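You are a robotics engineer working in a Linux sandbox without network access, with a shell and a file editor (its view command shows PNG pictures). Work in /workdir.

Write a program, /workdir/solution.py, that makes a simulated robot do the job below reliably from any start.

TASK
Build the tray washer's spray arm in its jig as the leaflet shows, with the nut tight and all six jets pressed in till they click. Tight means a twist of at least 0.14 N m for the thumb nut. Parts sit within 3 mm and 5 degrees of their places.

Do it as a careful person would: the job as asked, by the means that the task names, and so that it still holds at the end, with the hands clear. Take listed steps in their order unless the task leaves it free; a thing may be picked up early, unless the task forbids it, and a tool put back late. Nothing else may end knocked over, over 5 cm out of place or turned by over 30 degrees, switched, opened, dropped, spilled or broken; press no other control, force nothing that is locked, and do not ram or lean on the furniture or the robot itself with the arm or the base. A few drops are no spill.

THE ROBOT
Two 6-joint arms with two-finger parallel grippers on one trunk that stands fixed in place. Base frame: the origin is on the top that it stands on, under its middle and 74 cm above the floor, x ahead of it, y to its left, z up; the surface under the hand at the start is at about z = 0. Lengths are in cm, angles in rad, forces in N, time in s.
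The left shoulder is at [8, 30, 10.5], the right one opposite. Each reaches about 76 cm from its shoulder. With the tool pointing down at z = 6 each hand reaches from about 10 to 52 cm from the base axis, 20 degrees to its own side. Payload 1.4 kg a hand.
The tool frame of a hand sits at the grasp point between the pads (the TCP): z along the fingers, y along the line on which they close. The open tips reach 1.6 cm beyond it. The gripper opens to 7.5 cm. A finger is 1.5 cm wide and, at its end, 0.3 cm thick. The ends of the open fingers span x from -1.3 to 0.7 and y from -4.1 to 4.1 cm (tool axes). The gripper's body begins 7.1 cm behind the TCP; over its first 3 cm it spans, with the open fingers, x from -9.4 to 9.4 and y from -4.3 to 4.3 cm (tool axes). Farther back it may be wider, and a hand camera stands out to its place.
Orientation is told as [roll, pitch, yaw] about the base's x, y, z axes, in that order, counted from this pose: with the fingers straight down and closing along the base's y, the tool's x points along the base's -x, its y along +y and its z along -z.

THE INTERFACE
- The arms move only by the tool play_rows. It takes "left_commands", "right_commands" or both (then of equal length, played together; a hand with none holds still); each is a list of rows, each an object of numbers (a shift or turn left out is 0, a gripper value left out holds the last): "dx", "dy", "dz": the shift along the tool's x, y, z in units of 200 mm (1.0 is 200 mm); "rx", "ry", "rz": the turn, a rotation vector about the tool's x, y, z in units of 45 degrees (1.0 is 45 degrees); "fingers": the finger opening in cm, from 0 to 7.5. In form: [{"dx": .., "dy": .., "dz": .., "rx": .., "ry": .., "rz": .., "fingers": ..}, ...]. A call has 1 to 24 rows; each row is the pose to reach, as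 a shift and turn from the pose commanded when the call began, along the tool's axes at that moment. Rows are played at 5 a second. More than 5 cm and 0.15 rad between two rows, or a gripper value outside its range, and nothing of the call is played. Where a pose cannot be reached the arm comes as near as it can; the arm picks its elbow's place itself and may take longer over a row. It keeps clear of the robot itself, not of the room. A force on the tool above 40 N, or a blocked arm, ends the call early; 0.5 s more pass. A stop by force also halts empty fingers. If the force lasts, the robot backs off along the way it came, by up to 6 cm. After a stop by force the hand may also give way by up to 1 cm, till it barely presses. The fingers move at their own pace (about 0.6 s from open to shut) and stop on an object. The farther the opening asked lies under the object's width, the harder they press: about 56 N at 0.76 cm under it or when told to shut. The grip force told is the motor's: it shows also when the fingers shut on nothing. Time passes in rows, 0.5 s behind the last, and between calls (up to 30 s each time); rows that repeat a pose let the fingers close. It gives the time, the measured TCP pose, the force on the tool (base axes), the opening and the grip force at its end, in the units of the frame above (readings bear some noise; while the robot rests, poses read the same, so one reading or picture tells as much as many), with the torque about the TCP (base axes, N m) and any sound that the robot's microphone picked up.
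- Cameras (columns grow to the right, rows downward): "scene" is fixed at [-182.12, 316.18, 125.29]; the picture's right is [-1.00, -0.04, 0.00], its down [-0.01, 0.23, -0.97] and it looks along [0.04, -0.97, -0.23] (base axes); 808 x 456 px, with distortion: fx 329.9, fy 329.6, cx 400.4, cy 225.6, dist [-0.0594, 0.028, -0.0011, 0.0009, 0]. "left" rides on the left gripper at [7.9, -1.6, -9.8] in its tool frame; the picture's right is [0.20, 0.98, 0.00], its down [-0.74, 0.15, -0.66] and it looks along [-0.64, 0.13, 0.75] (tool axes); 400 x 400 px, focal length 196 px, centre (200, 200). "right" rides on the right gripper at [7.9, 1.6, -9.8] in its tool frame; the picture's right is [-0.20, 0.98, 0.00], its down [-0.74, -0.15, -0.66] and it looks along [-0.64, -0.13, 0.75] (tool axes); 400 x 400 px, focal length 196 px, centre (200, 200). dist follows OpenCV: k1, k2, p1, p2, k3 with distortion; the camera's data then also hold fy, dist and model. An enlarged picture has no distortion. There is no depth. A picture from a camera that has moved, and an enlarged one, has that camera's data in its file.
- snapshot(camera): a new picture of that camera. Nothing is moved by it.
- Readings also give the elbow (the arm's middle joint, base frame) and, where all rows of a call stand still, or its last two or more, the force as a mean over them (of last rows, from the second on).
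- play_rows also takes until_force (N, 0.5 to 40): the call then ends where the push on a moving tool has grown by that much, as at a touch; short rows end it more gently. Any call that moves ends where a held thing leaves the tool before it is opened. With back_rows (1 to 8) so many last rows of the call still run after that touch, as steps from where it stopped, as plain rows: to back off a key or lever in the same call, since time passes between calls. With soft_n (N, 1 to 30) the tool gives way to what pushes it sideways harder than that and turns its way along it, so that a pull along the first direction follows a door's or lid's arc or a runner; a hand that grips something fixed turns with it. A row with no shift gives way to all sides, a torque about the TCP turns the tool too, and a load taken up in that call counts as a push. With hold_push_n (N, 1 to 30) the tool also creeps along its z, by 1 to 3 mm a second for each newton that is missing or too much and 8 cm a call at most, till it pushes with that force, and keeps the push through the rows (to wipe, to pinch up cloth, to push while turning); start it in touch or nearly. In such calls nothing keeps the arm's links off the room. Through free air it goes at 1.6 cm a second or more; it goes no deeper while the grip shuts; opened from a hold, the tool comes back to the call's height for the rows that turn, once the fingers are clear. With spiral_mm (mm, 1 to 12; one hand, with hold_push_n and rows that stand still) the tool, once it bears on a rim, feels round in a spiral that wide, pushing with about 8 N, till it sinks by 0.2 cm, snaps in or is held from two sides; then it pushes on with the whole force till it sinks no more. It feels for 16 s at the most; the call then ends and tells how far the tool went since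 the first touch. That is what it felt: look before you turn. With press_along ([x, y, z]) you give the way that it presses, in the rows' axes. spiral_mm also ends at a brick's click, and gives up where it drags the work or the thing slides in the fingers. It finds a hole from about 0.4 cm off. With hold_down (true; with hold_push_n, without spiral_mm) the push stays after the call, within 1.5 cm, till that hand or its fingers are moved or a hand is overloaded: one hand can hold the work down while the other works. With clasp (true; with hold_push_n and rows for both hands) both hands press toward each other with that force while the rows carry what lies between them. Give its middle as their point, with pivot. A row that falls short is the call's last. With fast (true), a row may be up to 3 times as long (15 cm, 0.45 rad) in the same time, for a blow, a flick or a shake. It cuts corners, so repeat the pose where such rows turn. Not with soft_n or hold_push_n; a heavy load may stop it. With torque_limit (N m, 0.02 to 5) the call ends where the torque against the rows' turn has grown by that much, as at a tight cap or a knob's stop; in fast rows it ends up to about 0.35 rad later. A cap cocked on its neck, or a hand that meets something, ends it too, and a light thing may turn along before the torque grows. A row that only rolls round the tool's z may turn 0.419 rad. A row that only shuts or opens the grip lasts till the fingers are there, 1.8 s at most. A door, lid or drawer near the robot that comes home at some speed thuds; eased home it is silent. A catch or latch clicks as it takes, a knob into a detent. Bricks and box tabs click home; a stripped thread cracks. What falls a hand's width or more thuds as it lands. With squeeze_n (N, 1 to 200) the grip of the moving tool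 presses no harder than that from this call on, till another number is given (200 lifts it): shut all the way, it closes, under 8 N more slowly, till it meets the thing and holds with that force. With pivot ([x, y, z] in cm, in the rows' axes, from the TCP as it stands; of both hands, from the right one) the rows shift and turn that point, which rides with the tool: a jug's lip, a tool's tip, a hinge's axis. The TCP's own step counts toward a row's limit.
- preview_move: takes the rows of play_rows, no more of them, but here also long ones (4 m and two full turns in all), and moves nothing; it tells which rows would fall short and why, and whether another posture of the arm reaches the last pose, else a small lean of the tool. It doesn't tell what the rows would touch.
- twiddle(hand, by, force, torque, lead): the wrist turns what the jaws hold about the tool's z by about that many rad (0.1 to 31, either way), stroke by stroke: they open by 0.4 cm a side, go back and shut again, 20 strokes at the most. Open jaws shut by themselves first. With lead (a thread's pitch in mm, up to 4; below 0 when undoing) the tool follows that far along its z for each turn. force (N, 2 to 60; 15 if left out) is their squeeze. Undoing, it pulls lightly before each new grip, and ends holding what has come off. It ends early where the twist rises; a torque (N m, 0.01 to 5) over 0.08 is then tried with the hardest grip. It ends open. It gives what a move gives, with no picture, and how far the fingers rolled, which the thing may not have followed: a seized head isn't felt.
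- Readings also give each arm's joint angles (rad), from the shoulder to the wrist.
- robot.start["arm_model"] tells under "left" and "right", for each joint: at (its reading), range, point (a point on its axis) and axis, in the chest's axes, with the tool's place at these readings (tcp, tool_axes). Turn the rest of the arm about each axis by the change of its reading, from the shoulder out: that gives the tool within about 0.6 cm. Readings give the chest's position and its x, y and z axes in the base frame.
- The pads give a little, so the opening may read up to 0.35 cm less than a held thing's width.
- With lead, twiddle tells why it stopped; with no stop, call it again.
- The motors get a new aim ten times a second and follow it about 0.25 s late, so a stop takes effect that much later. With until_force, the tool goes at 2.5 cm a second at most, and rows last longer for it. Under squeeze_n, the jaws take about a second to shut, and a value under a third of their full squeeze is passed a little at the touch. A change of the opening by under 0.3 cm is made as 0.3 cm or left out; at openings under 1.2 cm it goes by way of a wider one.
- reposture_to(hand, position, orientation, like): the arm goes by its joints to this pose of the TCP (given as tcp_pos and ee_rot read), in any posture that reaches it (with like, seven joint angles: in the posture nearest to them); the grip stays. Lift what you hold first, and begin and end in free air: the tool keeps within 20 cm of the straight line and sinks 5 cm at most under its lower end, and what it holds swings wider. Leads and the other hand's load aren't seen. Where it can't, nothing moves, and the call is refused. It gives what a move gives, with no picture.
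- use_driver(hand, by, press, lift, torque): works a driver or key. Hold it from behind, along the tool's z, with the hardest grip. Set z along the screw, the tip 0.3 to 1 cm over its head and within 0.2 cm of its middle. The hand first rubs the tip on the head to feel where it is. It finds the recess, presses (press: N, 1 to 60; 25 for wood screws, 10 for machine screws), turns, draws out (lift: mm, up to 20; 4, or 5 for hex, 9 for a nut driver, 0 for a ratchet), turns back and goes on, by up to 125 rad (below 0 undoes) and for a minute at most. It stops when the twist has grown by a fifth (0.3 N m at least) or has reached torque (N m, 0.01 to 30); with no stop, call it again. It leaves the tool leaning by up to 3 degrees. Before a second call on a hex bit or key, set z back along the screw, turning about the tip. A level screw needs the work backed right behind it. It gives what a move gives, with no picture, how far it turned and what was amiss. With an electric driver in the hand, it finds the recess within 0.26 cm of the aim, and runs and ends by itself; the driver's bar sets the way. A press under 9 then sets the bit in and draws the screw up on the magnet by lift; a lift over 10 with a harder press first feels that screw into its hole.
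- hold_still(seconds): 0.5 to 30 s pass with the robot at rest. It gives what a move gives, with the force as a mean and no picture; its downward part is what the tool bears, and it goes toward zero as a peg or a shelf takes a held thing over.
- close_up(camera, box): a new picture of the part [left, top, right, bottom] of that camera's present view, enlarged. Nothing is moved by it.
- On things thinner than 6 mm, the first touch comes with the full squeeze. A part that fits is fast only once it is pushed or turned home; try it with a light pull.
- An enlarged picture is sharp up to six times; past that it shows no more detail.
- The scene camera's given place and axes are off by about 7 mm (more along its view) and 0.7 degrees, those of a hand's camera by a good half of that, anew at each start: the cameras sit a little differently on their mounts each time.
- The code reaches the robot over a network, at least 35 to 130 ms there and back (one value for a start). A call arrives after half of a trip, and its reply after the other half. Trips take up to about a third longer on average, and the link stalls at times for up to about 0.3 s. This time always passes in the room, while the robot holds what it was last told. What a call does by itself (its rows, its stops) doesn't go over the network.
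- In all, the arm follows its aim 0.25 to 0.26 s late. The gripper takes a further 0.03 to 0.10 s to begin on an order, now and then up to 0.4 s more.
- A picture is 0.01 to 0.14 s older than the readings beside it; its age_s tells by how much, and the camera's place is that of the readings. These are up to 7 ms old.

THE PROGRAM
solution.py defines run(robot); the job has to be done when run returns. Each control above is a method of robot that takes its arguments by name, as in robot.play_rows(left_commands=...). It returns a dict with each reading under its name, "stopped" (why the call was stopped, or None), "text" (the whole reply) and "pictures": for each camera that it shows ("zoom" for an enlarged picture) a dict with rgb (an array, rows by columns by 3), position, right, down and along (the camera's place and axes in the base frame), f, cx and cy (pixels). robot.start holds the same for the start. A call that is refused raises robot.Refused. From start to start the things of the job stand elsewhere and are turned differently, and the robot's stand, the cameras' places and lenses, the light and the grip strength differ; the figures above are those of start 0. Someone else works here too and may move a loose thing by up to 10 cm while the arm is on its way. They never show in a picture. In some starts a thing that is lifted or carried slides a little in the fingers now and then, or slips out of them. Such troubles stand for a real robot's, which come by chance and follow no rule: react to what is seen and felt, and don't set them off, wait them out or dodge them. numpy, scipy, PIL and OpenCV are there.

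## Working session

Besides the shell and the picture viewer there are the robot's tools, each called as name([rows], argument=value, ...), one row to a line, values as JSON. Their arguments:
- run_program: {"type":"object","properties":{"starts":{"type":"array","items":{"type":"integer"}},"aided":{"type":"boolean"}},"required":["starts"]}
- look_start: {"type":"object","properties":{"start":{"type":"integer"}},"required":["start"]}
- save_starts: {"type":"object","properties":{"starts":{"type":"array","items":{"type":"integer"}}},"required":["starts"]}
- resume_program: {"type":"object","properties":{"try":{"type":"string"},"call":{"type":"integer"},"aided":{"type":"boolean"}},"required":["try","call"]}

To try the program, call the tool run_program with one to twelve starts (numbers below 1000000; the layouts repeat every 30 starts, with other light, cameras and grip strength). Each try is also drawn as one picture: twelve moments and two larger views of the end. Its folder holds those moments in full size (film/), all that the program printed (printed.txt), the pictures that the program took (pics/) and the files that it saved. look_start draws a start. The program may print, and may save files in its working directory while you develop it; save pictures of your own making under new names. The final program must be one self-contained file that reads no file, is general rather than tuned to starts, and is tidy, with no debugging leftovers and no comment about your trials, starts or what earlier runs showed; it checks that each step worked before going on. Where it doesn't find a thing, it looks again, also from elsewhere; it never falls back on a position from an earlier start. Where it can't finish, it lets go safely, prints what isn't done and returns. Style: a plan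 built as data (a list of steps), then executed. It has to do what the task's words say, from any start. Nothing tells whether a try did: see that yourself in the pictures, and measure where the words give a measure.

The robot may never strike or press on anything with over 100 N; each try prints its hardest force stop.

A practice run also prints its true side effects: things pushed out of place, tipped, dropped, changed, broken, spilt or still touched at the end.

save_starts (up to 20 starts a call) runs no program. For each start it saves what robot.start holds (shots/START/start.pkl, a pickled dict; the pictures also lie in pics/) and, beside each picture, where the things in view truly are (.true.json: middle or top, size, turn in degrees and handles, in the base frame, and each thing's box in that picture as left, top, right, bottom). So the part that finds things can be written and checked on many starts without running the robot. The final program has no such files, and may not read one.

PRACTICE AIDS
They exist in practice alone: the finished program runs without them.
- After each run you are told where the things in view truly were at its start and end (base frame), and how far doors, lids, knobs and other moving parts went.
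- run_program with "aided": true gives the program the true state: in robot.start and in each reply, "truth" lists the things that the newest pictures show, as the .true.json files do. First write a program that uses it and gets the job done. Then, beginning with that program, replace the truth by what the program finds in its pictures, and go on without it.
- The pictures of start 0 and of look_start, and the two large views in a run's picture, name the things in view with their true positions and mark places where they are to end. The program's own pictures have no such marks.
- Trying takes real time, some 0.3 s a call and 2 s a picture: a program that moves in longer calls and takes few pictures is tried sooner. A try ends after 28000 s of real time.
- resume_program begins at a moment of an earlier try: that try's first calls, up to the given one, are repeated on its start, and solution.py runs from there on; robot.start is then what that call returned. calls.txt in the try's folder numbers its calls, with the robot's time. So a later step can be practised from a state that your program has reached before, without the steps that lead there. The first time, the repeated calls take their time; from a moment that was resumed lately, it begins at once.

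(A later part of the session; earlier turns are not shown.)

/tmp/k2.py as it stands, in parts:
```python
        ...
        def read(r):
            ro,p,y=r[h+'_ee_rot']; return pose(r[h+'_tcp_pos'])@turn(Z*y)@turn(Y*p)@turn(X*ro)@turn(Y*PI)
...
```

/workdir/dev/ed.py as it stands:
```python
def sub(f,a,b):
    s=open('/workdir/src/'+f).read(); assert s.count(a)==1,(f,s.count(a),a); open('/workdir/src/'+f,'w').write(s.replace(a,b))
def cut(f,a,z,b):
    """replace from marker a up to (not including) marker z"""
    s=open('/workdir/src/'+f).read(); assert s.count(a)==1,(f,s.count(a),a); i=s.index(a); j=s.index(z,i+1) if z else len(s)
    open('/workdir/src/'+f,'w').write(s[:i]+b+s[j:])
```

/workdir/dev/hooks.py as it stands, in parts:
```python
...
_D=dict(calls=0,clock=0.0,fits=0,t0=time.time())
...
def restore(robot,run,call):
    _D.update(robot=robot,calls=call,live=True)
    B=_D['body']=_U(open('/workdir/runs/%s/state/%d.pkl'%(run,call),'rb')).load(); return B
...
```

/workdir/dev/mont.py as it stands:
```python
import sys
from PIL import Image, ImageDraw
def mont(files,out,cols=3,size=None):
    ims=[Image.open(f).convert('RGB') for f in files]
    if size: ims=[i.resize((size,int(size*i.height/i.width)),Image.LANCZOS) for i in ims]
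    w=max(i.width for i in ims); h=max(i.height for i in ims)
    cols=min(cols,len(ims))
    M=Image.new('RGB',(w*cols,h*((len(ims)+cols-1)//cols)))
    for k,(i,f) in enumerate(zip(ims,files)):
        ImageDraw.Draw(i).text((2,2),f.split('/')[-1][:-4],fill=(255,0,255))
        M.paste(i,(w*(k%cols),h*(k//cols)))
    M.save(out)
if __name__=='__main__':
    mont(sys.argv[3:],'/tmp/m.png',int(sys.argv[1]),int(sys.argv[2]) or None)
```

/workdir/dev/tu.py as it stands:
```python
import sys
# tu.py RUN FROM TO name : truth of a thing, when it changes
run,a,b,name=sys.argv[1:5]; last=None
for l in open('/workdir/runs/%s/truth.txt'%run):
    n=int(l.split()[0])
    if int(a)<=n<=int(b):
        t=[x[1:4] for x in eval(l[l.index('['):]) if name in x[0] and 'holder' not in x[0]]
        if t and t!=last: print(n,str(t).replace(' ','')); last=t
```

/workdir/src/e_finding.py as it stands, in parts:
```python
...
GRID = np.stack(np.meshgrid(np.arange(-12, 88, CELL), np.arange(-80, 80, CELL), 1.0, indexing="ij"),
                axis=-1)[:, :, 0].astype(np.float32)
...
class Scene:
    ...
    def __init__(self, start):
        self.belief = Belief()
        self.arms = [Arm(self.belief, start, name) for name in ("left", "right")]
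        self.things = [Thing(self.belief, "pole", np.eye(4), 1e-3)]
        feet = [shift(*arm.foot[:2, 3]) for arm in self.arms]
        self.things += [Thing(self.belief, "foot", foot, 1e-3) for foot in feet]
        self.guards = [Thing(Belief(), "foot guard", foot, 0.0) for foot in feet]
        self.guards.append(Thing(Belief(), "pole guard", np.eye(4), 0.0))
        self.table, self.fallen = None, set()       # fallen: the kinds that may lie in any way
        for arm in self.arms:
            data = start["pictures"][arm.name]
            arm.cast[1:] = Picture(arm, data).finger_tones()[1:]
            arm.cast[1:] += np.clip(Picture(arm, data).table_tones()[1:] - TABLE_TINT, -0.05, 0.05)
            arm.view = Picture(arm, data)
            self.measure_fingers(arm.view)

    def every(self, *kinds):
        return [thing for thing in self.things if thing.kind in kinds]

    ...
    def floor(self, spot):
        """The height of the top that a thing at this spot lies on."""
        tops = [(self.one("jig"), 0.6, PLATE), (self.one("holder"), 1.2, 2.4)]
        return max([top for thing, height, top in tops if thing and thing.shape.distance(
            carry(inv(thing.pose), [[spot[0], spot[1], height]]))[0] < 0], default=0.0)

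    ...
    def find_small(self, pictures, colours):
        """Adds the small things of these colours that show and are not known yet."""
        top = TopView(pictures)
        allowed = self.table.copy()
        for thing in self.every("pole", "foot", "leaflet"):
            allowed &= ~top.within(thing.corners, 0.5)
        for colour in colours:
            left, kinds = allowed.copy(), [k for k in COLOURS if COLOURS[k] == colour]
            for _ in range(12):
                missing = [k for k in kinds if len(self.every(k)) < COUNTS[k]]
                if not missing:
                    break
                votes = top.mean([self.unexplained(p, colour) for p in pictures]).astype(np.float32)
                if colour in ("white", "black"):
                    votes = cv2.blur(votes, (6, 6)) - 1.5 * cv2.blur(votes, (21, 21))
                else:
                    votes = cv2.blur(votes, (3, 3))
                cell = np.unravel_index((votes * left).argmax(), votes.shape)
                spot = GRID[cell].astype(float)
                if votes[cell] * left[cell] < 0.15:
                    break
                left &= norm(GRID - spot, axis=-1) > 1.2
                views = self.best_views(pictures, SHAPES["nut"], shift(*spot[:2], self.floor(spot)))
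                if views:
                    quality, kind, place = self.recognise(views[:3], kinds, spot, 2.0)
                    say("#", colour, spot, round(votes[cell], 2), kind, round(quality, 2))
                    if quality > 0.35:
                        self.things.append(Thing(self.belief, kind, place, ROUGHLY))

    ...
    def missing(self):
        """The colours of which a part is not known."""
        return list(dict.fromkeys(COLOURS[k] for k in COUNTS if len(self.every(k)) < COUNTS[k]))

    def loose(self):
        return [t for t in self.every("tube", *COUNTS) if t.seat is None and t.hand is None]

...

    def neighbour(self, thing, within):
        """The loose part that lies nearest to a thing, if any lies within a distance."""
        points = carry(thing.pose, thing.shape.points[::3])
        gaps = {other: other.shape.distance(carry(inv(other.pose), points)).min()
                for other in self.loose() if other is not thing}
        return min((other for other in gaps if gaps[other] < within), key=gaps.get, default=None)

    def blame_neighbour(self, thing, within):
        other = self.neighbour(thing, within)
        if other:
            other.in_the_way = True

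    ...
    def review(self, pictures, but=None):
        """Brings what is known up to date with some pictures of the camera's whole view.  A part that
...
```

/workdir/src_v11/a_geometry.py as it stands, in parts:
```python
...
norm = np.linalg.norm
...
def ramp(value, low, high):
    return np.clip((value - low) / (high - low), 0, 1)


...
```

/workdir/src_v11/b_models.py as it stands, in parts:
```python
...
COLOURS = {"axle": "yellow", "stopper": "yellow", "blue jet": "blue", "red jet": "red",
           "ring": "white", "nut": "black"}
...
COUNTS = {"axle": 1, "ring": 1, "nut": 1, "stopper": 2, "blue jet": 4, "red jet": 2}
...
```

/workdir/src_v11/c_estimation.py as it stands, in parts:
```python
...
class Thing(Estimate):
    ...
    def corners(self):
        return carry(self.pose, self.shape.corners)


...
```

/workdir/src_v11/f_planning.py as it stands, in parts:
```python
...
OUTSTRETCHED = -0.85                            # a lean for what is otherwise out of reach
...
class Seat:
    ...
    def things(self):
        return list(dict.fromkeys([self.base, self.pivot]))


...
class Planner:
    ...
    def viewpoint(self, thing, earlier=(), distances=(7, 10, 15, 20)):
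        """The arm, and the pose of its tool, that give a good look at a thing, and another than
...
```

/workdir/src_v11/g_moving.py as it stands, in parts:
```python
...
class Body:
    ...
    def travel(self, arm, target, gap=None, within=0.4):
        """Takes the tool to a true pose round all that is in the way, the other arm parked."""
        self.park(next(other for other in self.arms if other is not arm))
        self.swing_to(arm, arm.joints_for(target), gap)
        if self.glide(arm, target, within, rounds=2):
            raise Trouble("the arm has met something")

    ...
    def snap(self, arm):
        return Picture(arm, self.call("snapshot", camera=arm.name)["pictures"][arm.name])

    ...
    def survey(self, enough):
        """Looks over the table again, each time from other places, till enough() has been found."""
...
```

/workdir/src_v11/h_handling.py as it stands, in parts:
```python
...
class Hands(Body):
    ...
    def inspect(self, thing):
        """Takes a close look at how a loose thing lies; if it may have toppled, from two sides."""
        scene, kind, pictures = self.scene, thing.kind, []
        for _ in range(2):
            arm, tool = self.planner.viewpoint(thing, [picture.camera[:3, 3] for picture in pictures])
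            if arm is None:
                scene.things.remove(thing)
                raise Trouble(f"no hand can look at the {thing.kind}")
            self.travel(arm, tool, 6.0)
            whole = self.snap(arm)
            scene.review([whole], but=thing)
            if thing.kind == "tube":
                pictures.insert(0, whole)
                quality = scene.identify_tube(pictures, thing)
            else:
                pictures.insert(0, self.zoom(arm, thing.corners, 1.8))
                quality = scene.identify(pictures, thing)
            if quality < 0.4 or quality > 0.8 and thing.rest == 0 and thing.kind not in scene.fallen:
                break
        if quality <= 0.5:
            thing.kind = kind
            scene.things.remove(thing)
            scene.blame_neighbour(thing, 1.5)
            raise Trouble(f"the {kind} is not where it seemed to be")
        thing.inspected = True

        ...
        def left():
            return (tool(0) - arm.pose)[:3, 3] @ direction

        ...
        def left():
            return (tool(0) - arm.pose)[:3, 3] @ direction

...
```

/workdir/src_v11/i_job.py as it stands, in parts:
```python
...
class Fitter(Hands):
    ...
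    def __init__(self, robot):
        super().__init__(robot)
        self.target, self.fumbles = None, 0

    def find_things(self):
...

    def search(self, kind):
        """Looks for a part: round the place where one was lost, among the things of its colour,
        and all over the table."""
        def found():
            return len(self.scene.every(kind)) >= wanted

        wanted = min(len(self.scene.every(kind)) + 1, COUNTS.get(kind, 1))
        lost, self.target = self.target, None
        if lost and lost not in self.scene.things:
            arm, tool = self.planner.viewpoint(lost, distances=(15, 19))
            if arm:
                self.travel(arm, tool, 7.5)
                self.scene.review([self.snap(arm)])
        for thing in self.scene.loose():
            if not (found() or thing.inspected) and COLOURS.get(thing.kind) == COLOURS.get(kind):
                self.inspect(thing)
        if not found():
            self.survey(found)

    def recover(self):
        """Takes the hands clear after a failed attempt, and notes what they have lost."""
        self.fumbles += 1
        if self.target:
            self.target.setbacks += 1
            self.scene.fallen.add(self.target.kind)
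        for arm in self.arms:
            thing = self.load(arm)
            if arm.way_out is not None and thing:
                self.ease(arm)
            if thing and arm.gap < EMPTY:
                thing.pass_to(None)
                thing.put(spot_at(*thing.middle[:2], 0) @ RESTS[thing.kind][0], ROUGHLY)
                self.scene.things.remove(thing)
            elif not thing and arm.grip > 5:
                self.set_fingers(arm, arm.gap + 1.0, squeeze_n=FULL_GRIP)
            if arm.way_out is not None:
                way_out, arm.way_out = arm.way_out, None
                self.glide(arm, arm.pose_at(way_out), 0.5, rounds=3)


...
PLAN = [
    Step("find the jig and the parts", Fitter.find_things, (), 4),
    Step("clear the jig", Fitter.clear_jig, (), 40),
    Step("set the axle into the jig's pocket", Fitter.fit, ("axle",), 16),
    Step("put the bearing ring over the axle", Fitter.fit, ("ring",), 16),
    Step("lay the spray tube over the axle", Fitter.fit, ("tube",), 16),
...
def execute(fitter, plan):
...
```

```bash
cd /workdir && sed -n 1,418p src/f_planning.py
```

```text
# ------------------------------------------------------------------------------------------------
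# Grasps, seats, and the choice among them
# ------------------------------------------------------------------------------------------------

DOWN = turn(Y * PI)
LIFT = 3.5                                      # the straight way down to a grasp and up from it

LEANS = (0, -0.2, 0.2, -0.4, 0.4, -0.6, 0.6, -0.75)     # above 0 the camera is lifted
OUTSTRETCHED = -0.85                            # a lean for what is otherwise out of reach

# tool is the tool's pose in the thing's frame, laid its pose in the frame of a spot on the table
# when it lays the thing down there.  A square grasp turns the thing into line with the pads.
Grasp = collections.namedtuple("Grasp", "tool laid width cost square")


def tool_at(x, y, z, yaw, lean):
    """The pose of a tool with its pads at a point, or as low as its fingers' ends may go."""
    hand = DOWN @ turn(Y * lean) @ pose(-PAD)
    ends = carry(hand, [(FINGER[0, 1], 0, TIP), (FINGER[0, 2], 0, TIP)])
    return spot_at(x, y, yaw, max(z, 0.25 - ends[:, 2].min())) @ hand


def span(points, margin=0.0):
    """Of points in the tool's frame, those that the fingers meet on either side as they shut."""
    back = TIP + margin - points[:, 2]
    points = points[(back > 0) & (points[:, 0] < FINGER[0, 1] + margin) & (
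        points[:, 0] > np.interp(back, FINGER[:, 0], FINGER[:, 2]) - margin)]
    y = points[:, 1] if len(points) else np.zeros(0)
    return points[y < y.min(initial=9) + 0.06], points[y > y.max(initial=-9) - 0.06]


@functools.lru_cache(maxsize=None)
def grasps(kind):
    """The grasps with which a part that lies in its usual way can be fitted."""
    yaws, both, rest = np.arange(24) * PI / 12, (0, PI), RESTS[kind][0]
    if kind in ("axle", "ring", "nut"):
        z, width = {"axle": (3.4, 1.6), "ring": (0.6, 3.4), "nut": (1.1, 3.04)}[kind]
        ways = [(0, yaw, lean, 0) for yaw in yaws for lean in LEANS[:1 if kind == "nut" else 5]]
    elif kind == "tube":
        z, width = TUBE_SIDE / 2, TUBE_SIDE
        ways = [(x, yaw, lean, abs(x) / 3) for x in (0, -2.5, 2.5, -5, 5) for yaw in both
                for lean in LEANS[:5]]
    elif kind == "stopper":
        z, width = 0.94, 2.56
        ways = [(x, PI, lean, 0) for x, lean in ((-1.12, 0.4), (-1.06, 0.2), (-0.97, 0), (-1.25, -0.2))]
        ways += [(-1.5, PI, -0.38, 0.4), (-1.36, 0, -0.4, 0.2), (-1.19, 0, -0.5, 0),
                 (-1.05, 0, -0.6, 0.2)]
    else:
        z, width = JETS[kind]["radius"], 2 * JETS[kind]["radius"]
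        ways = [(0.3, PI, lean, 2.2 + 4 * lean) for lean in (-0.55, -0.65, -0.73)]
    found = [(tool_at(x, 0, z, yaw, lean), cost + 1.5 * lean ** 2) for x, yaw, lean, cost in ways]
    return [Grasp(inv(rest) @ tool, tool, width, cost, True) for tool, cost in found]


def righted(kind, rest, tool, yaw, lean):
    """The pose of a tool that sets a toppled thing down so that it falls toward its usual rest; None
    if there is none.  The tube is rolled over an edge, the others are tipped between the pads."""
    shape, spot = SHAPES[kind], turn(Z * yaw)
    turns = ([turn(X * roll) for roll in (-1, 1)] if kind == "tube"
             else [turn(spot[:3, 1] * (end - lean)) for end in LEANS])
    tip = min(turns, key=lambda rotation: off_rest(kind, rotation @ rest))
    gain = {"tube": 0.95, "ring": 0.7, "nut": 1.3 if rest[2, 2] < -0.5 else 0.95}.get(kind, 1.15)
    if off_rest(kind, tip @ rest) > max(off_rest(kind, rest) - gain, 0.12):
        return None
    x, y, _ = carry(tip @ rest, shape.middle)
    return shift(-x, -y, -carry(tip @ rest, shape.corners)[:, 2].min()) @ tip @ tool


@functools.lru_cache(maxsize=None)
def pinches(kind, number):
    """Grasps from all sides of a thing in one of its rests: those that serve to lay it somewhere
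    else as it is, and those that tip it over toward its usual rest."""
    shape, rest, plain, tipping = SHAPES[kind], RESTS[kind][number], [], []
    points, middle = carry(rest, shape.points), carry(rest, shape.middle)
    offsets = np.linspace(-0.66, 0.66, 7) * min(shape.half.max(), 12)
    rises = (0.6,) if kind == "tube" and number else (0, 0.35)
    cornered = kind == "stopper" or abs(rest[2, 2]) < 0.99
    for yaw, offset, rise, lean in itertools.product(np.arange(24) * PI / 12, offsets, rises,
                                                     (*LEANS, OUTSTRETCHED)):
        x, y, _ = middle + offset * turn(Z * yaw)[:3, 0]
        tool = tool_at(x, y, middle[2] + rise, yaw, lean)
        local = carry(inv(tool), points)
        (near, far), wider = span(local, -0.1), span(local, 0.2)
        if min(len(near), len(far)) == 0:
            continue
        low, high = wider[0][:, 1].min(), wider[1][:, 1].max()
        width, along = far[:, 1].max() - near[:, 1].min(), tool[:3, :3].T @ turn(Z * yaw)[:3, 0]
        apart = max((near @ along).min() - (far @ along).max(),
                    (far @ along).min() - (near @ along).max(), 0)
        slant = max(apart / max(width, 0.1), (high - low - width) / 0.6)
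        if not 1.2 < width < 6 or slant > 0.55:
            continue
        tool = tool @ shift(y=(low + high) / 2)
        slant = max(slant, 0.6 * cornered * abs(np.sin(2 * yaw)))
        cost = 0.2 + 1.5 * lean ** 2 + 2 * rise + 4 * slant + 0.3 * abs(offset) + 0.1 * width
        deep = np.vstack(span(local, -0.4))[:, 1]
        cost += 3 * (lean == OUTSTRETCHED) + 2.5 * ramp(width - np.ptp(deep) if len(deep) else 1, 0.1, 0.6)
        plain.append(Grasp(inv(rest) @ tool, tool, high - low, cost, False))
        laid = righted(kind, rest, tool, yaw, lean) if number else None
        if laid is not None:
            tipping.append(plain[-1]._replace(laid=laid))
    return plain, tipping


class Seat:
    """Where a part ends: its pose on a base, about the axis of a pivot, and how it gets there.

    The part may be turned about its z by any of the turns, and goes in along way, a direction in
    its frame.  clear, mouth and stop are lengths before the end: there it is free of everything,
    there it has to be in line, and there a light push ends.  A firm fit goes on under a hard push."""

    def __init__(self, base, place, turns, way, clear, mouth=None, stop=0.0, pivot=None, firm=False):
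        self.base, self.pivot, self.place, self.turns = base, pivot or base, place, turns
        self.way, self.clear, self.mouth, self.stop = way, clear, mouth or clear, stop
        self.firm, self.limit = firm, 0.12 if firm else stop + min((self.mouth - stop) / 2, 0.7)

    def pose(self, angle, before=0.0):
        frame = pose(self.pivot.pose[:3, 3], self.base.pose[:3, :3])
        return frame @ self.place @ turn(Z * angle) @ pose(-before * self.way)

    @property
    def direction(self):
        return self.pose(0)[:3, :3] @ self.way

    def way_left(self, thing):
        return (self.pose(0) - thing.pose)[:3, 3] @ self.direction

    @property
    def things(self):
        return list(dict.fromkeys([self.base, self.pivot]))


def seats_for(scene, kind):
    """The seats of a kind of part that are still free."""
    jig, axle, tube = (scene.one(name) for name in ("jig", "axle", "tube"))
    any_turn = np.arange(48 if kind in JETS else 24) * PI / (24 if kind in JETS else 12)
    if kind == "axle":
        seats = [Seat(jig, shift(z=PLATE), np.arange(4) * PI / 2, -Z, 1.0)]
    elif kind == "ring":
        seats = [Seat(jig, shift(z=1.4), any_turn, -Z, 5.4, 3.9, pivot=axle)]
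    elif kind == "tube":
        seats = [Seat(jig, shift(z=SEAT - PLATE), (0, PI), -Z, 4.2, 2.7, pivot=axle)]
    elif kind == "nut":
        seats = [Seat(jig, shift(z=5.3), any_turn, -Z, 1.5, stop=0.75, pivot=axle)]
    elif kind == "stopper":
        seats = [Seat(tube, turn(Z * end) @ shift(-TUBE_END, 0, TUBE_SIDE / 2), (0,), X, PLUG,
                      stop=PLUG - 0.5, firm=True) for end in (0, PI)]
    else:
        length = JETS[kind]["length"]
        seats = [Seat(tube, shift(x, 0, TUBE_SIDE), any_turn, -Z, length, stop=length - 0.7, firm=True)
                 for x in HOLES[kind]]
    taken = [thing.pose[:3, 3] for thing in scene.fitted(kind)]
    return [seat for seat in seats if all(norm(seat.pose(0)[:3, 3] - spot) > 2.5 for spot in taken)]


Move = collections.namedtuple("Move", "cost arm grasp spot")
NO_MOVE = Move(np.inf, None, None, None)


def cheapest(entries):
    return min(entries, key=lambda entry: entry[0])


class Planner:
    """Chooses the hand and the grasp for a part, and where to lay it down if none leads home."""

    def __init__(self, scene):
        self.scene = scene

    def rate(self, arm, tools, gaps, retreat, but, quick=False, push=None, leeway=0.0, margin=0.7):
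        """The cost of bringing the tool to each pose from that pose plus a retreat; inf if it fails.
        Less room than a margin costs; with leeway the fingers may even seem to graze things."""
        away = tools.copy()
        away[:, :3, 3] += retreat
        joints, joints_away = arm.joints_for(tools), arm.joints_for(away)
        room = np.minimum(arm.chain.room(joints), arm.chain.room(joints_away))
        if push is not None:
            room = np.minimum(room, arm.chain.room(joints + arm.chain.lead(joints, push)) + 0.1)
        costs = np.where(room > 0.04 - 0.2 * leeway, 3.5 * ramp(room, 0.3, 0) ** 2, np.inf)
        if quick:
            return costs
        gaps, least = np.broadcast_to(gaps, len(tools)), np.full(len(tools), np.inf)
        for postures, wider in ((joints, 0.7), (joints, 0), ((joints + joints_away) / 2, 0.7),
                                (joints_away, 0.7)):
            chosen = np.flatnonzero(np.isfinite(costs))
            for some in np.split(chosen, range(200, len(chosen), 200)) if len(chosen) else ():
                table, things = self.scene.clearance(arm, postures[some], gaps[some] + wider, but=but)
                least[some] = np.minimum(least[some], things)
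                costs[some[(table < -0.05) | (things < 0.03 - leeway)]] = np.inf
        chosen = np.isfinite(costs)
        sight = carry((tools + away)[chosen] / 2, np.linspace(arm.mount.value[:3, 3], PAD, 12)[:-2])
        costs[chosen] += 4 * ramp(self.scene.room(sight, np.zeros(10), but), 0.6, 0)
        return costs + 3 * ramp(least, margin, 0) ** 2 + 10 * ramp(least, 0, -1)

    @staticmethod
    def leeway(thing):
        return min(0.12 * thing.setbacks, 0.5)

    def at_spots(self, arm, thing, spots, chosen, quick):
        """The costs of taking or laying down a thing, for each of the spots and grasps."""
        tools = spots[:, None] @ np.array([grasp.laid for grasp in chosen])
        gaps = np.tile([grasp.width for grasp in chosen], len(spots))
        costs = self.rate(arm, tools.reshape(-1, 4, 4), gaps, LIFT * Z, [thing], quick)
        return costs.reshape(len(spots), -1)

    def at_seat(self, arm, thing, seat, holds, width, leeway=0.0):
        """The costs of fitting a thing, for each of the seat's turns and each hold."""
        tools = np.array([seat.pose(angle) for angle in seat.turns])[:, None] @ holds
        costs = self.rate(arm, tools.reshape(-1, 4, 4), width, -seat.direction * (seat.clear + 1.2),
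                          [thing], push=28 * seat.direction if seat.firm else None,
                          leeway=leeway + self.leeway(thing), margin=0.35)
        return costs.reshape(len(tools), -1)

    def free_spots(self, thing):
        """Spots on the table to lay a thing down, and a cost for how crowded each is."""
        points = GRID[::7, ::7][cv2.erode(self.scene.table.astype(np.uint8),
                                          np.ones((31, 31)))[::7, ::7] > 0].astype(float)
        points = points[(points[:, 0] > 12) & (points[:, 0] < 52)]
        spots = np.array([spot_at(x, y, k * PI / 6) for x, y, _ in points for k in range(12)])
        outline = carry(spots @ RESTS[thing.kind][0],
                        thing.shape.points[::1 + len(thing.shape.points) // 25])
        site = SITE.distance(carry(inv(self.scene.one("jig").pose), outline.reshape(-1, 3)))
        room = np.minimum(self.scene.room(outline, np.full(outline.shape[1], 2.0), [thing]) + 2,
                          site.reshape(len(spots), -1).min(1))
        return spots[room > 2], 1.5 * ramp(room[room > 2], 5, 2)

    def homeward(self, thing, seats):
        """The (cost, arm, grasp) of each way to fit a thing; without seats, a guess."""
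        table, found = grasps(thing.kind), []
        holds = np.array([grasp.tool for grasp in table])
        for arm in self.scene.arms:
            costs = [self.at_seat(arm, thing, seat, holds, table[0].width).min(0) for seat in seats]
            costs = np.min(costs, axis=0) if seats else np.zeros(len(table))
            found += [(cost + grasp.cost, arm, grasp) for cost, grasp in zip(costs, table)]
        return found

    def first_seats(self, thing, seats):
        """Those of some seats whose filling bars the way to the others least."""
        def cost(seat):
            return min(cheapest(self.homeward(thing, [seat]))[0], 9)

        costs, tolls = {seat: cost(seat) for seat in seats}, {}
        for seat in seats:
            self.scene.things.append(Thing(Belief(), thing.kind, seat.pose(0), 0.0))
            tolls[seat] = sum(cost(other) - costs[other] for other in seats if other is not seat)
            self.scene.things.pop()
        say("# seats", np.array(list(costs.values())), np.array(list(tolls.values())))
        return [seat for seat in seats if tolls[seat] < min(tolls.values()) + 0.7]

    def takes(self, thing, ways):
        """Adds to the (cost, arm, grasp) of some ways the cost of taking a thing where it lies."""
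        found = []
        for arm in self.scene.arms:
            own = [way for way in ways if way[1] is arm and np.isfinite(way[0])]
            if own:
                holds = np.array([way[2].tool for way in own])
                costs = self.rate(arm, thing.pose @ holds, [way[2].width for way in own], LIFT * Z,
                                  [thing], leeway=self.leeway(thing))
                for hold in (hold for other, hold in thing.tried if other is arm):
                    costs += 2 * np.exp(-norm((holds - hold)[:, :3, :3], axis=(1, 2)) ** 2 / 0.3)
                found += [(way[0] + cost, *way[1:]) for way, cost in zip(own, costs)]
        return found

    def plan(self, thing, seats=()):
        """The best Move toward one of the seats; without seats, toward a free spot."""
        onward, direct = self.homeward(thing, seats), NO_MOVE
        if seats and thing.rest == 0:
            direct = cheapest([NO_MOVE] + [Move(*way, None) for way in self.takes(thing, onward)])
        say("# plan", thing.kind, thing.rest, thing.middle, "home", cheapest(onward)[0], "direct",
            direct.cost)
        if direct.cost < 3 or np.isinf(cheapest(onward)[0]):
            return direct
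        plain, tipping = ([(grasp.cost, arm, grasp) for arm in self.scene.arms for grasp in some]
                          for some in pinches(thing.kind, thing.rest))
        move = self.detour(thing, self.takes(thing, tipping if thing.rest else plain), onward)
        if thing.rest and move.arm is None:
            onward = [(cost, arm, grasp._replace(laid=RESTS[thing.kind][thing.rest] @ grasp.tool))
                      for cost, arm, grasp in tipping]
            move = self.detour(thing, self.takes(thing, plain), onward)
        return cheapest([move, direct])

    def detour(self, thing, ways, onward):
        """The best Move to a spot on the table, given the (cost, arm, grasp) of each way to hold a
        thing now, and of each way to fit it."""
        spots, crowding = self.free_spots(thing)

        def legs(options, some, quick):
            rows = [(np.full(len(some), np.inf), None, None)]
            for arm in self.scene.arms:
                chosen = sorted((way for way in options if way[1] is arm and np.isfinite(way[0])),
                                key=lambda way: way[0])[:16]
                if chosen:
                    there = self.at_spots(arm, thing, spots[some], [way[2] for way in chosen], quick)
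                    rows += [(way[0] + there[:, k], *way[1:]) for k, way in enumerate(chosen)]
            costs = np.array([row[0] for row in rows])
            return costs.min(0), [rows[k][1:] for k in costs.argmin(0)]

        def totals(some, quick):
            (first, how), (second, _) = legs(ways, some, quick), legs(onward, some, quick)
            nearer = 20 + 0.2 * norm(spots[some, :2, 3] - (25, 0), axis=1)
            way = 0.01 * norm(spots[some, :3, 3] - thing.middle, axis=1)
            return first + np.minimum(second, nearer) + crowding[some] + way + 2, how

        rough, best = totals(np.arange(len(spots)), True)[0], NO_MOVE
        order = np.argsort(rough)[:min(240, np.isfinite(rough).sum())]
        for some in np.split(order, range(24, len(order), 24)) if len(order) else ():
            if rough[some[0]] > best.cost - 0.5:
                break
            costs, how = totals(some, False)
            k = costs.argmin()
            best = cheapest([best, Move(costs[k], *how[k], spots[some[k]])])
        say("# detour", best.cost, best.arm and (best.arm.name, best.spot[:2, 3], best.grasp.cost,
                                                 best.grasp.width))
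        return best

    def stroke(self, nut, hold):
        """The arm that turns the nut best, and the turns of its stroke."""
        turns, found = -0.11 * np.arange(115), []
        tools = np.array([nut.seat.pose(angle) for angle in turns]) @ hold
        for arm in self.scene.arms:
            costs = self.rate(arm, tools, 4.0, Z, [nut, *self.scene.every("tube")],
                              leeway=0.25 + self.leeway(nut))
            free = np.isfinite(costs)
            for run in np.split(np.arange(len(turns)), np.flatnonzero(np.diff(free)) + 1):
                found.append((np.sum(costs[run] / 5 - 1), arm, turns[run[1:-2]]))
        return cheapest(found)[1:]

    def opening(self, arm, thing, grasp):
        """The opening of the fingers that leaves the most room to a thing and its neighbours."""
        spare = np.arange(0.4, 2.1, 0.2)
        joints = np.tile(arm.joints_for(thing.pose @ grasp.tool), (len(spare), 1))
        room = self.scene.clearance(arm, joints, grasp.width + spare, but=[thing])[1]
        return min(grasp.width + spare[np.minimum(room + 0.1, spare / 2).argmax()], 7.5)

    def best_seat(self, arm, thing, seats):
        """The (cost, seat, turn) at which a held thing is fitted best."""
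        found = []
        for seat in seats:
            costs = self.at_seat(arm, thing, seat, inv(thing.value)[None], arm.gap, 0.2)[:, 0]
            found.append((costs.min(), seat, seat.turns[costs.argmin()]))
        return cheapest(found)

    def viewpoint(self, thing, earlier=(), distances=(7, 10, 15, 20)):
        """The arm, and the pose of its tool, that give a good look at a thing, and another than
        from some earlier places."""
        leans = (0, 0.3, -0.3, 0.6, -0.6, 0.9, -0.9)
        options = list(itertools.product(np.arange(16) * PI / 8, leans, distances))
        tools = np.array([pose(thing.middle) @ turn(Z * yaw) @ DOWN @ turn(Y * lean)
                          @ shift(-1.5, 0, -distance) for yaw, lean, distance in options])
        found, outline = [], carry(thing.pose, thing.shape.points[::1 + len(thing.shape.points) // 40])
        for arm in self.scene.arms:
            joints = arm.joints_for(tools)
            usable = np.flatnonzero(arm.chain.room(joints) > 0.05)
            if not len(usable):
                continue
            room = np.min(self.scene.clearance(arm, joints[usable], 6.0), axis=0)
            for k in usable[room > 1.5]:
                eye = (tools[k] @ arm.mount.value)[:3, 3]
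                hidden = sum(other.shape.hides(carry(inv(other.pose), outline),
                                               carry(inv(other.pose), eye), -0.05).mean()
                             for other in self.scene.things if other is not thing
                             and norm(other.middle - thing.middle) < other.shape.radius + 8)
                ray = unit(eye - thing.middle)
                alike = sum(ramp(ray @ unit(place - thing.middle), 0.7, 1) for place in earlier)
                if thing.kind == "tube" and "tube" in self.scene.fallen:
                    hidden += ramp(abs(np.cross(thing.pose[:3, 0], ray)[2]), 0.55, 0.2)
                found.append((0.15 * options[k][2] + 4 * abs(ray[2] - 0.9) + 6 * hidden + 5 * alike
                              + 0.2 * abs(joints[k] - arm.joints).max(), arm, tools[k]))
        for _, arm, tool in sorted(found, key=lambda entry: entry[0])[:24:4]:
            if self.route(arm, arm.joints_for(tool), 7.5, None) is not None:
                return arm, tool
        return None, None

    def route(self, arm, goal, gap, load):
        """Postures that lead from the present one to a goal with room all round; None if none do."""
        start, rng = arm.joints, np.random.default_rng(0)
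        ends = np.min(self.scene.clearance(arm, np.array([start, goal]), gap, load), axis=0)

        def judge(vias):
            path = rows_along(arm.chain, [start, *vias, goal], 2.5)
            if arm.chain.room(np.array(vias)).min() < min(0.0, arm.chain.room(start)):
                return np.inf, vias
            room = np.min(self.scene.clearance(arm, path, gap, load), axis=0)
            steps = np.arange(len(path))
            wanted = np.minimum(3, np.minimum(ends[0] + 0.8 * (steps + 1), ends[1] + 0.8 * steps[::-1]))
            barred = room < np.minimum(0.4 * wanted, wanted - 0.5) - 0.1
            return 0.1 * len(path) + np.sum(np.maximum(wanted - room, 0) ** 2) + 100 * barred.any(), vias

        raised = np.eye(6)[1]
        lifts = ((0, 0), (0.2, 0), (0, 0.2), (0.2, 0.2), (0.45, 0.45), (0.1, 0.1), (0.1, 0))
        options = [[start - a * raised, goal - b * raised] for a, b in lifts]
        best = judge(options[0])
        if best[0] > 0.1 * len(rows_along(arm.chain, [start, goal], 2.5)) + 0.2:
            tucked = [np.r_[q[0], -0.2, 1.8, 1.2, PI / 2, q[5]] for q in (start, goal)]
            options.append([options[3][0], *tucked, options[3][1]])
            best = cheapest(map(judge, options))
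        for attempt in range(150):
            if best[0] < (8 if attempt < 30 else 100):
                break
            vias = best[1] if len(best[1]) > 2 else [best[1][0], sum(best[1]) / 2, best[1][1]]
            shaken = [q + rng.normal(0, 0.25, 6) * (rng.random() < 0.5) for q in vias]
            best = cheapest([best, judge(shaken)])
        say("# route", round(best[0], 1), attempt, len(best[1]), ends)
        return rows_along(arm.chain, [start, *best[1], goal], 3.5) if best[0] < 100 else None


def rows_along(chain, postures, step):
    """Postures along a polygon, no more than a step and 0.13 rad of the tool apart."""
    rows = []
    for a, b in zip(postures, postures[1:]):
        tools = chain.forward(np.linspace(a, b, 9))
        shifts = norm(np.diff(tools[:, :3, 3], axis=0), axis=1)
        turns = norm(np.diff(tools[:, :3, :3], axis=0), axis=(1, 2)) / np.sqrt(2)
        count = int(np.ceil(8 * max(shifts.max() / step, turns.max() / 0.125) - 1e-6))
        rows += list(np.linspace(a, b, count + 1)[1:])
    return np.array(rows or [postures[-1]])
```

```bash
cd /workdir && python dev/mont.py 3 400 runs/059_start131/pics/066_right.png runs/059_start131/pics/071_right.png runs/059_start131/pics/072_zoom.png runs/059_start131/pics/080_left.png runs/059_start131/pics/081_zoom.png runs/059_start131/pics/085_left.png; grep -h "thumb nut" runs/058_start131/truth.txt | head -1 | tr ']' '\n' | grep -A1 "thumb nut"; python dev/tu.py 058_start131 56 70 "thumb nut"; python dev/tu.py 058_start131 56 70 "blue jet"
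```

```text
, ['thumb nut', [33.6, 0.7, 0.8
, -96.0, 0, [0.0, 1.6
60 [[[33.6,0.7,0.8],-96.0,0]]
56 [[[48.0,46.3,1.0],-30.0,90]]
60 [[[68.1,28.0,1.0],27.0,90],[[51.8,21.1,0.9],-75.0,90],[[48.0,46.3,1.0],-30.0,90],[[33.7,0.6,2.5],-100.0,90]]
```

View /tmp/m.png

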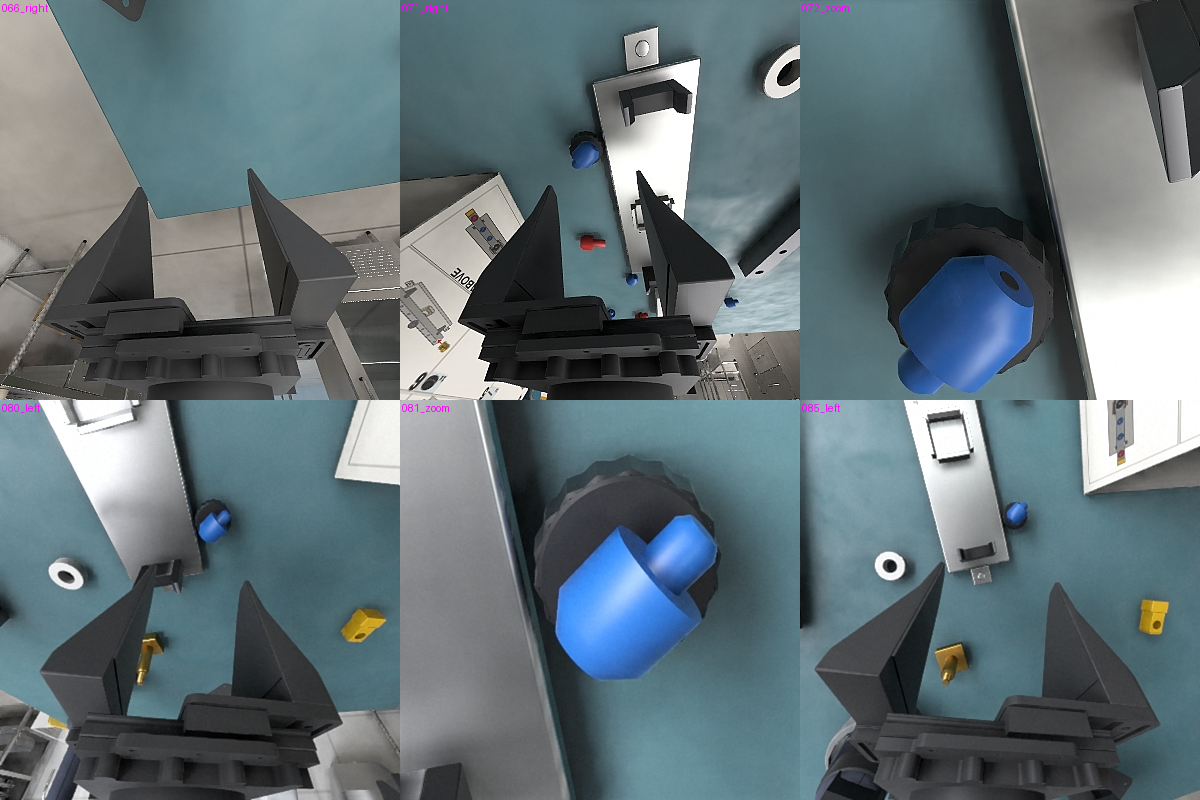

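```bash
cd /workdir && grep -E "black|TROUBLE|STEP|tops|gone" runs/058_start131/log.txt | cut -c1-140 | sed -n 1,90p
```

```text
0 MARK STEP 0 find the jig and the parts clock 0 real 0 cpu 0
56 # black [33.6  1.2  1. ] 0.32 nut 0.47
56 MARK STEP 1 clear the jig clock 52 real 95 cpu 13
60 # gone blue jet [35.06 -0.43  0.95]
67 # TROUBLE clear the jig Trouble('the nut is not where it seemed to be')
69 # gone blue jet [34.51  1.2   0.95]
69 # black [34.   1.6  1. ] 0.36 nut 0.00
69 # black [ 33.6 -49.2   1. ] 0.34 nut 0.35
69 # black [ 33.2 -50.4   1. ] 0.27 nut 0.36
108 MARK STEP 2 set the axle into the jig's pocket clock 141 real 190 cpu 20
160 MARK STEP 3 put the bearing ring over the axle clock 214 real 268 cpu 31
214 MARK STEP 4 lay the spray tube over the axle clock 277 real 343 cpu 40
264 MARK STEP 5 put the thumb nut on clock 333 real 404 cpu 42
269 # TROUBLE put the thumb nut on Trouble('the nut is not where it seemed to be')
292 # tops nut [0.53 0.53 0.56 0.56 0.57 0.59 0.64 0.64]
313 # gone blue jet [33.25 -0.09  0.95]
313 # black [17.2 52.   1. ] 0.43 nut 0.45
317 # TROUBLE put the thumb nut on Trouble('the nut is not where it seemed to be')
341 # black [ 16.  -54.8   1. ] 0.35 nut 0.39
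345 # TROUBLE put the thumb nut on Trouble('the nut is not where it seemed to be')
370 # black [ 13.2 -52.8   1. ] 0.33 nut 0.53
373 # TROUBLE put the thumb nut on Trouble('the nut is not where it seemed to be')
397 # gone blue jet [34.5   1.71  0.95]
397 # tops nut [0.54 0.54 0.55 0.55 0.57 0.59 0.6  0.66]
418 # gone blue jet [34.43 -0.05  0.95]
418 # black [17.2 52.   1. ] 0.49 nut 0.41
422 # TROUBLE put the thumb nut on Trouble('the nut is not where it seemed to be')
447 # black [ 16.  -55.2   1. ] 0.36 nut 0.54
451 # TROUBLE put the thumb nut on Trouble('the nut is not where it seemed to be')
477 # black [ 12.8 -52.8   1. ] 0.37 nut 0.39
481 # TROUBLE put the thumb nut on Trouble('the nut is not where it seemed to be')
504 # tops nut [0.51 0.51 0.56 0.56 0.57 0.59 0.61 0.61]
525 # black [17.2 52.4  1. ] 0.44 nut 0.46
529 # TROUBLE put the thumb nut on Trouble('the nut is not where it seemed to be')
554 # black [ 15.6 -54.8   1. ] 0.35 nut 0.40
```

```bash
cd /workdir && for d in runs/0{41,47,53,58}_start*; do n=$(grep -c "not where it seemed" $d/log.txt 2>/dev/null); if [ "${n:-0}" != 0 ]; then echo "$d: $(grep 'not where it seemed' $d/log.txt | sed -E "s/^([0-9]+).*the ([a-z ]+) is not.*/\1 \2/" | tr '\n' ';')"; fi; done
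```

```text
runs/041_start100: 254 nut;
runs/041_start52: 99 axle;
runs/041_start53: 583 blue jet;867 red jet;
runs/041_start55: 271 nut;307 nut;317 nut;
runs/041_start56: 155 ring;
runs/041_start63: 258 nut;268 nut;
runs/047_start101: 59 nut;109 nut;351 nut;
runs/047_start105: 115 stopper;
runs/047_start106: 748 blue jet;
runs/047_start120: 231 nut;
runs/047_start153: 260 nut;
runs/047_start93: 1064 blue jet;
runs/053_start110: 164 ring;
runs/058_start131: 67 nut;269 nut;317 nut;345 nut;373 nut;422 nut;451 nut;481 nut;529 nut;
runs/058_start132: 144 ring;
runs/058_start133: 157 ring;
runs/058_start136: 229 ring;
```

```bash
cd /workdir && cat dev/ed.py && python - <<'EOF'
exec(open('dev/ed.py').read())
E,H,I,G='e_finding','h_handling','i_job','g_moving'
import os
print(os.listdir('src'))
EOF
diff src_v11/e_finding.py src/e_finding.py; diff -rq src_v11 src
```

```text
def sub(f,a,b):
    s=open('/workdir/src/'+f).read(); assert s.count(a)==1,(f,s.count(a),a); open('/workdir/src/'+f,'w').write(s.replace(a,b))
def cut(f,a,z,b):
    """replace from marker a up to (not including) marker z"""
    s=open('/workdir/src/'+f).read(); assert s.count(a)==1,(f,s.count(a),a); i=s.index(a); j=s.index(z,i+1) if z else len(s)
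    open('/workdir/src/'+f,'w').write(s[:i]+b+s[j:])
['a_geometry.py', 'h_handling.py', 'f_planning.py', 'd_pictures.py', 'b_models.py', 'c_estimation.py', 'g_moving.py', 'e_finding.py', 'i_job.py']
342c342,343
<             tried.append((odds * fit.quality * (lowest > -1.2), fit, thing.value, spread))
---
>             odds *= (lowest > -1.2) * ramp(fit.strain, 260, 60)
>             tried.append((odds * fit.quality, fit, thing.value, spread))
486c487,489
<         """Brings what is known up to date with some pictures of the camera's whole view."""
---
>         """Brings what is known up to date with some pictures of the camera's whole view.  A part that
>         seems to shift from view to view lies on something, perhaps on a part that is missing."""
>         lacking, before = bool(self.missing()), set(self.things)
500a504,506
>         for old, new in itertools.product(before - set(self.things), set(self.things) - before):
>             if old.kind == new.kind and norm(old.middle - new.middle) < 4:
>                 new.in_the_way = old.in_the_way or lacking
Files src_v11/e_finding.py and src/e_finding.py differ
```

```bash
cd /workdir && python - <<'EOF'
exec(open('dev/ed.py').read())
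E,H,I,G='e_finding.py','h_handling.py','i_job.py','g_moving.py'
sub(E,'''        """Brings what is known up to date with some pictures of the camera's whole view.  A part that
        seems to shift from view to view lies on something, perhaps on a part that is missing."""
        lacking, before = bool(self.missing()), set(self.things)
''','''        """Brings what is known up to date with some pictures of the camera's whole view."""
''')
sub(E,'''        for old, new in itertools.product(before - set(self.things), set(self.things) - before):
            if old.kind == new.kind and norm(old.middle - new.middle) < 4:
                new.in_the_way = old.in_the_way or lacking
''','')
sub(E,'''        self.table, self.fallen = None, set()       # fallen: the kinds that may lie in any way
''','''        self.table, self.fallen = None, set()       # fallen: the kinds that may lie in any way
        self.trust = np.ones(GRID.shape[:2])        # less where a sighting has proved false
''')
sub(E,'''                cell = np.unravel_index((votes * left).argmax(), votes.shape)
                spot = GRID[cell].astype(float)
                if votes[cell] * left[cell] < 0.15:
                    break
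''','''                left &= votes > 0.15
                if not left.any():
                    break
                cell = np.unravel_index((votes * left * self.trust).argmax(), votes.shape)
                spot = GRID[cell].astype(float)
''')
sub(H,'''            scene.things.remove(thing)
            scene.blame_neighbour(thing, 1.5)
''','''            scene.things.remove(thing)
            scene.trust[norm(GRID - thing.middle, axis=-1) < 3.5] *= 0.6
            scene.blame_neighbour(thing, 1.5)
''')
sub(I,'''        self.target, self.fumbles = None, 0
''','''        self.target, self.fumbles, self.sought = None, 0, set()
''')
cut(I,'''    def search(self, kind):''','''    def recover(self):''','''    def search(self, kind):
        """Looks for a part: round the place where one was lost, among the things of its colour,
        under other parts, and all over the table."""
        def found():
            return len(scene.every(kind)) >= wanted

        scene, lost, self.target = self.scene, self.target, None
        wanted, nearest, covered = min(len(scene.every(kind)) + 1, COUNTS.get(kind, 1)), None, False
        if lost and lost not in scene.things:
            arm, tool = self.planner.viewpoint(lost, distances=(15, 19))
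            if arm:
                self.travel(arm, tool, 7.5)
                scene.review([self.snap(arm)])
            nearest = scene.neighbour(lost, 0.5)
        for thing in scene.loose():
            alike = COLOURS.get(thing.kind) == COLOURS.get(kind)
            suspect = not found() if alike else thing is nearest or kind in self.sought
            if suspect and not thing.inspected and thing in scene.things:
                self.inspect(thing)
                if not alike and (thing is nearest or scene.lies_raised(thing)):
                    thing.in_the_way = covered = True
        self.sought.add(kind)
        if not (found() or covered):
            self.survey(found)

''')
sub(E,'''    def neighbour(self, thing, within):''','''    def lies_raised(self, thing):
        return thing.corners[:, 2].min() > self.floor(thing.middle) + 0.6

    def neighbour(self, thing, within):''')
EOF
cat > /tmp/x.py <<'EOF'
def run(robot):
    B = restore(robot, '058_start131', 56); _D['plan'] = len(PLAN) - 1
    B.sought = set(); B.scene.trust = np.ones(GRID.shape[:2])
    execute(B, PLAN[1:7])
EOF
python dev/build.py /tmp/x.py && python dev/lint.py; grep -n "def middle" -A4 src/c_estimation.py; grep -n "def corners" -A4 src/c_estimation.py
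```

```text
2650 lines
long/space 1497 107
long/space 2585 120
long/space 2590 138
long/space 2593 126
long/space 2596 215
long/space 2597 163
long/space 2603 118
long/space 2610 190
long/space 2613 138
long/space 2621 149
long/space 2624 129
long/space 2627 109
unused function resume
unused in persistent_id 2618 ['s']
unused function persistent_id
unused in persistent_load 2624 ['s']
unused function persistent_load
['say("#", kind, np.array([t[0] for t in tried]))', 'say("#   ", ["%s%d %.2f %d" % (t[1], t[3], t[0], np.degrees(t[4]))', 'say("# tube spot", along[best], (low - slopes * a)[props], slopes[props])', 'say("# holes", found, np.array(scores))', 'say("#", colour, spot, round(votes[cell], 2), kind, round(quality, 2))', 'say("# tops", kind, np.sort([t[0] for t in tried])[-8:])', 'say("# gone", thing.kind, thing.middle)', 'say("# seats", np.array(list(costs.values())), np.array(list(tolls.values())))', 'say("# plan", thing.kind, thing.rest, thing.middle, "home", cheapest(onward)[0], "direct",', 'say("# detour", best.cost, best.arm and (best.arm.name, best.spot[:2, 3], best.grasp.cost,', 'say("# route", round(best[0], 1), attempt, len(best[1]), ends)', 'say("# swung", abs(arm.joints - goal).max())', 'say("# at grasp", six(inv(over(0)) @ arm.pose))', 'say("# grip", thing.kind, arm.gap, grasp.width, six(thing.value @ grasp.tool))', 'say("#  touch left %.2f lag %.2f" % (left(), lag), six(inv(tool(left())) @ arm.pose),', 'say("#  push %.0f left %.2f" % (force, left()), tilt, six(inv(tool(left())) @ arm.pose),', 'say("# eased %.2f" % left(), arm.force)', 'say("# miss", miss)', 'mark("aimed")', 'say("# hop", aside)', 'say("# seated", six(inv(seat.pose(thing.angle)) @ thing.pose))', 'say("# stroke", left, stopped, angle - turns[0], arm.torque, arm.force)', 'say("#  twist",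 arm.torque)', 'say("# TROUBLE", step.words, repr(error))', 'mark(number, step)', 'def say(*a):', "with open('log.txt','a') as f: print('%d'%_D['calls'],*[('%.2f'%x if isinstance(x,float) else x) for x in a],file=f)", "if r.get('stopped') or 'heard' in r['text']: say('REPLY',r.get('stopped'),[l for l in r['text'].split('\\n') if l.startswith('heard')])", "if r.get('truth'):", "_D['truth']=r['truth']", "with open('truth.txt','a') as f: print(_D['calls'],[[v for k,v in t.items() if k!='size'] for t in r['truth']],file=f)", "with open('moves.pkl','ab') as f: pickle.dump((_D['calls'],h,kw[h+'_commands'][-1],{k:r.get(k) for k in [h+'_'+x for x in ('tcp_pos','ee_rot','force','ft_torque','joint angles')]+['stopped']},len(kw)),f)", "with open('replies.txt','a') as f: print(_D['calls'],control,{k:(len(v) if 'commands' in k else v) for k,v in kw.items()},r['text'].replace('\\n',' | '),file=f)", "say('   fit',thing.kind,'q %.2f ev %.0f/%.0f strain %.1f'%(f.quality,f.evidence,f.expected,getattr(f,'strain',-1)),np.r_[thing.pose[:3,:3]@d[:3],np.degrees(thing.pose[:3,:3]@d[3:])])", 'def mark(name,step=None):', "say('MARK',name,'clock %.0f real %.0f'%(_D['clock'],time.time()-_D['t0']),'cpu %.0f'%time.process_time())", "with open('state/%d.pkl'%_D['calls'],'wb') as f: _P(f).dump(B)", "B=_D['body']=_U(open('/workdir/runs/%s/state/%d.pkl'%(run,call),'rb')).load(); return B"]
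184:    def middle(self):
185-        return carry(self.pose, self.shape.middle)
186-
187-    @property
188-    def rest(self):
193:    def corners(self):
194-        return carry(self.pose, self.shape.corners)
195-
196-
197-def camera_pose(data):
```

```bash
cd /workdir && python - <<'EOF'
exec(open('dev/ed.py').read())
E='e_finding.py'
sub(E,'''                left &= votes > 0.15
                if not left.any():
                    break
                cell = np.unravel_index((votes * left * self.trust).argmax(), votes.shape)
                spot = GRID[cell].astype(float)
''','''                weights = votes * (votes > 0.15) * left * self.trust
                if not weights.any():
                    break
                cell = np.unravel_index(weights.argmax(), votes.shape)
                spot = GRID[cell].astype(float)
''')
sub('f_planning.py','''        cost += 3 * (lean == OUTSTRETCHED) + 2.5 * ramp(width - np.ptp(deep) if len(deep) else 1, 0.1, 0.6)
''','''        shallow = width - np.ptp(deep) if len(deep) else 1
        cost += 3 * (lean == OUTSTRETCHED) + 2.5 * ramp(shallow, 0.1, 0.6)
''')
EOF
python dev/build.py final && python dev/lint.py; python dev/build.py /tmp/x.py
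```

```text
2550 lines
[]
2651 lines
```

resume_program(try="058_start131", call=56, aided=true)

```text
start 131: the program ran to its end; ended at 921 s after 558 calls; force stops 0; side effects: none; picture: runs/060_start131/film.png
truly, at the start (base frame, cm): spray tube middle [22.4, 26.0, 1.3], turned 31.0 degrees; end stopper middle [33.4, -24.2, 1.0], turned 27.0 degrees; blue jet middle [68.1, 28.0, 1.0], turned 27.0 degrees; blue jet middle [48.0, 46.3, 1.0], turned -30.0 degrees; red jet middle [45.8, 9.0, 1.1], turned 117.0 degrees; red jet middle [65.4, 35.4, 1.1], turned 176.0 degrees; jet holder middle [54.8, 37.1, 1.2], turned -135.0 degrees; leaflet middle [63.9, 0.1, 13.3], turned -141.0 degrees
truly, at the end (base frame, cm): brass axle middle [36.4, 11.7, 4.6], turned 134.0 degrees; bearing ring middle [36.4, 11.7, 3.2], turned -89.0 degrees; spray tube middle [36.4, 11.7, 5.1], turned -135.0 degrees; end stopper middle [65.0, 49.4, 1.0], turned 93.0 degrees; thumb nut middle [36.4, 11.7, 7.3], turned 25.0 degrees; blue jet middle [68.1, 28.0, 1.0], turned 27.0 degrees; red jet middle [45.8, 9.0, 1.1], turned 117.0 degrees; red jet middle [65.4, 35.4, 1.1], turned 176.0 degrees; leaflet middle [63.9, 0.1, 13.3], turned -141.0 degrees; jet holder middle [54.8, 37.1, 1.2], turned -135.0 degrees
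The spray arm is built.
```

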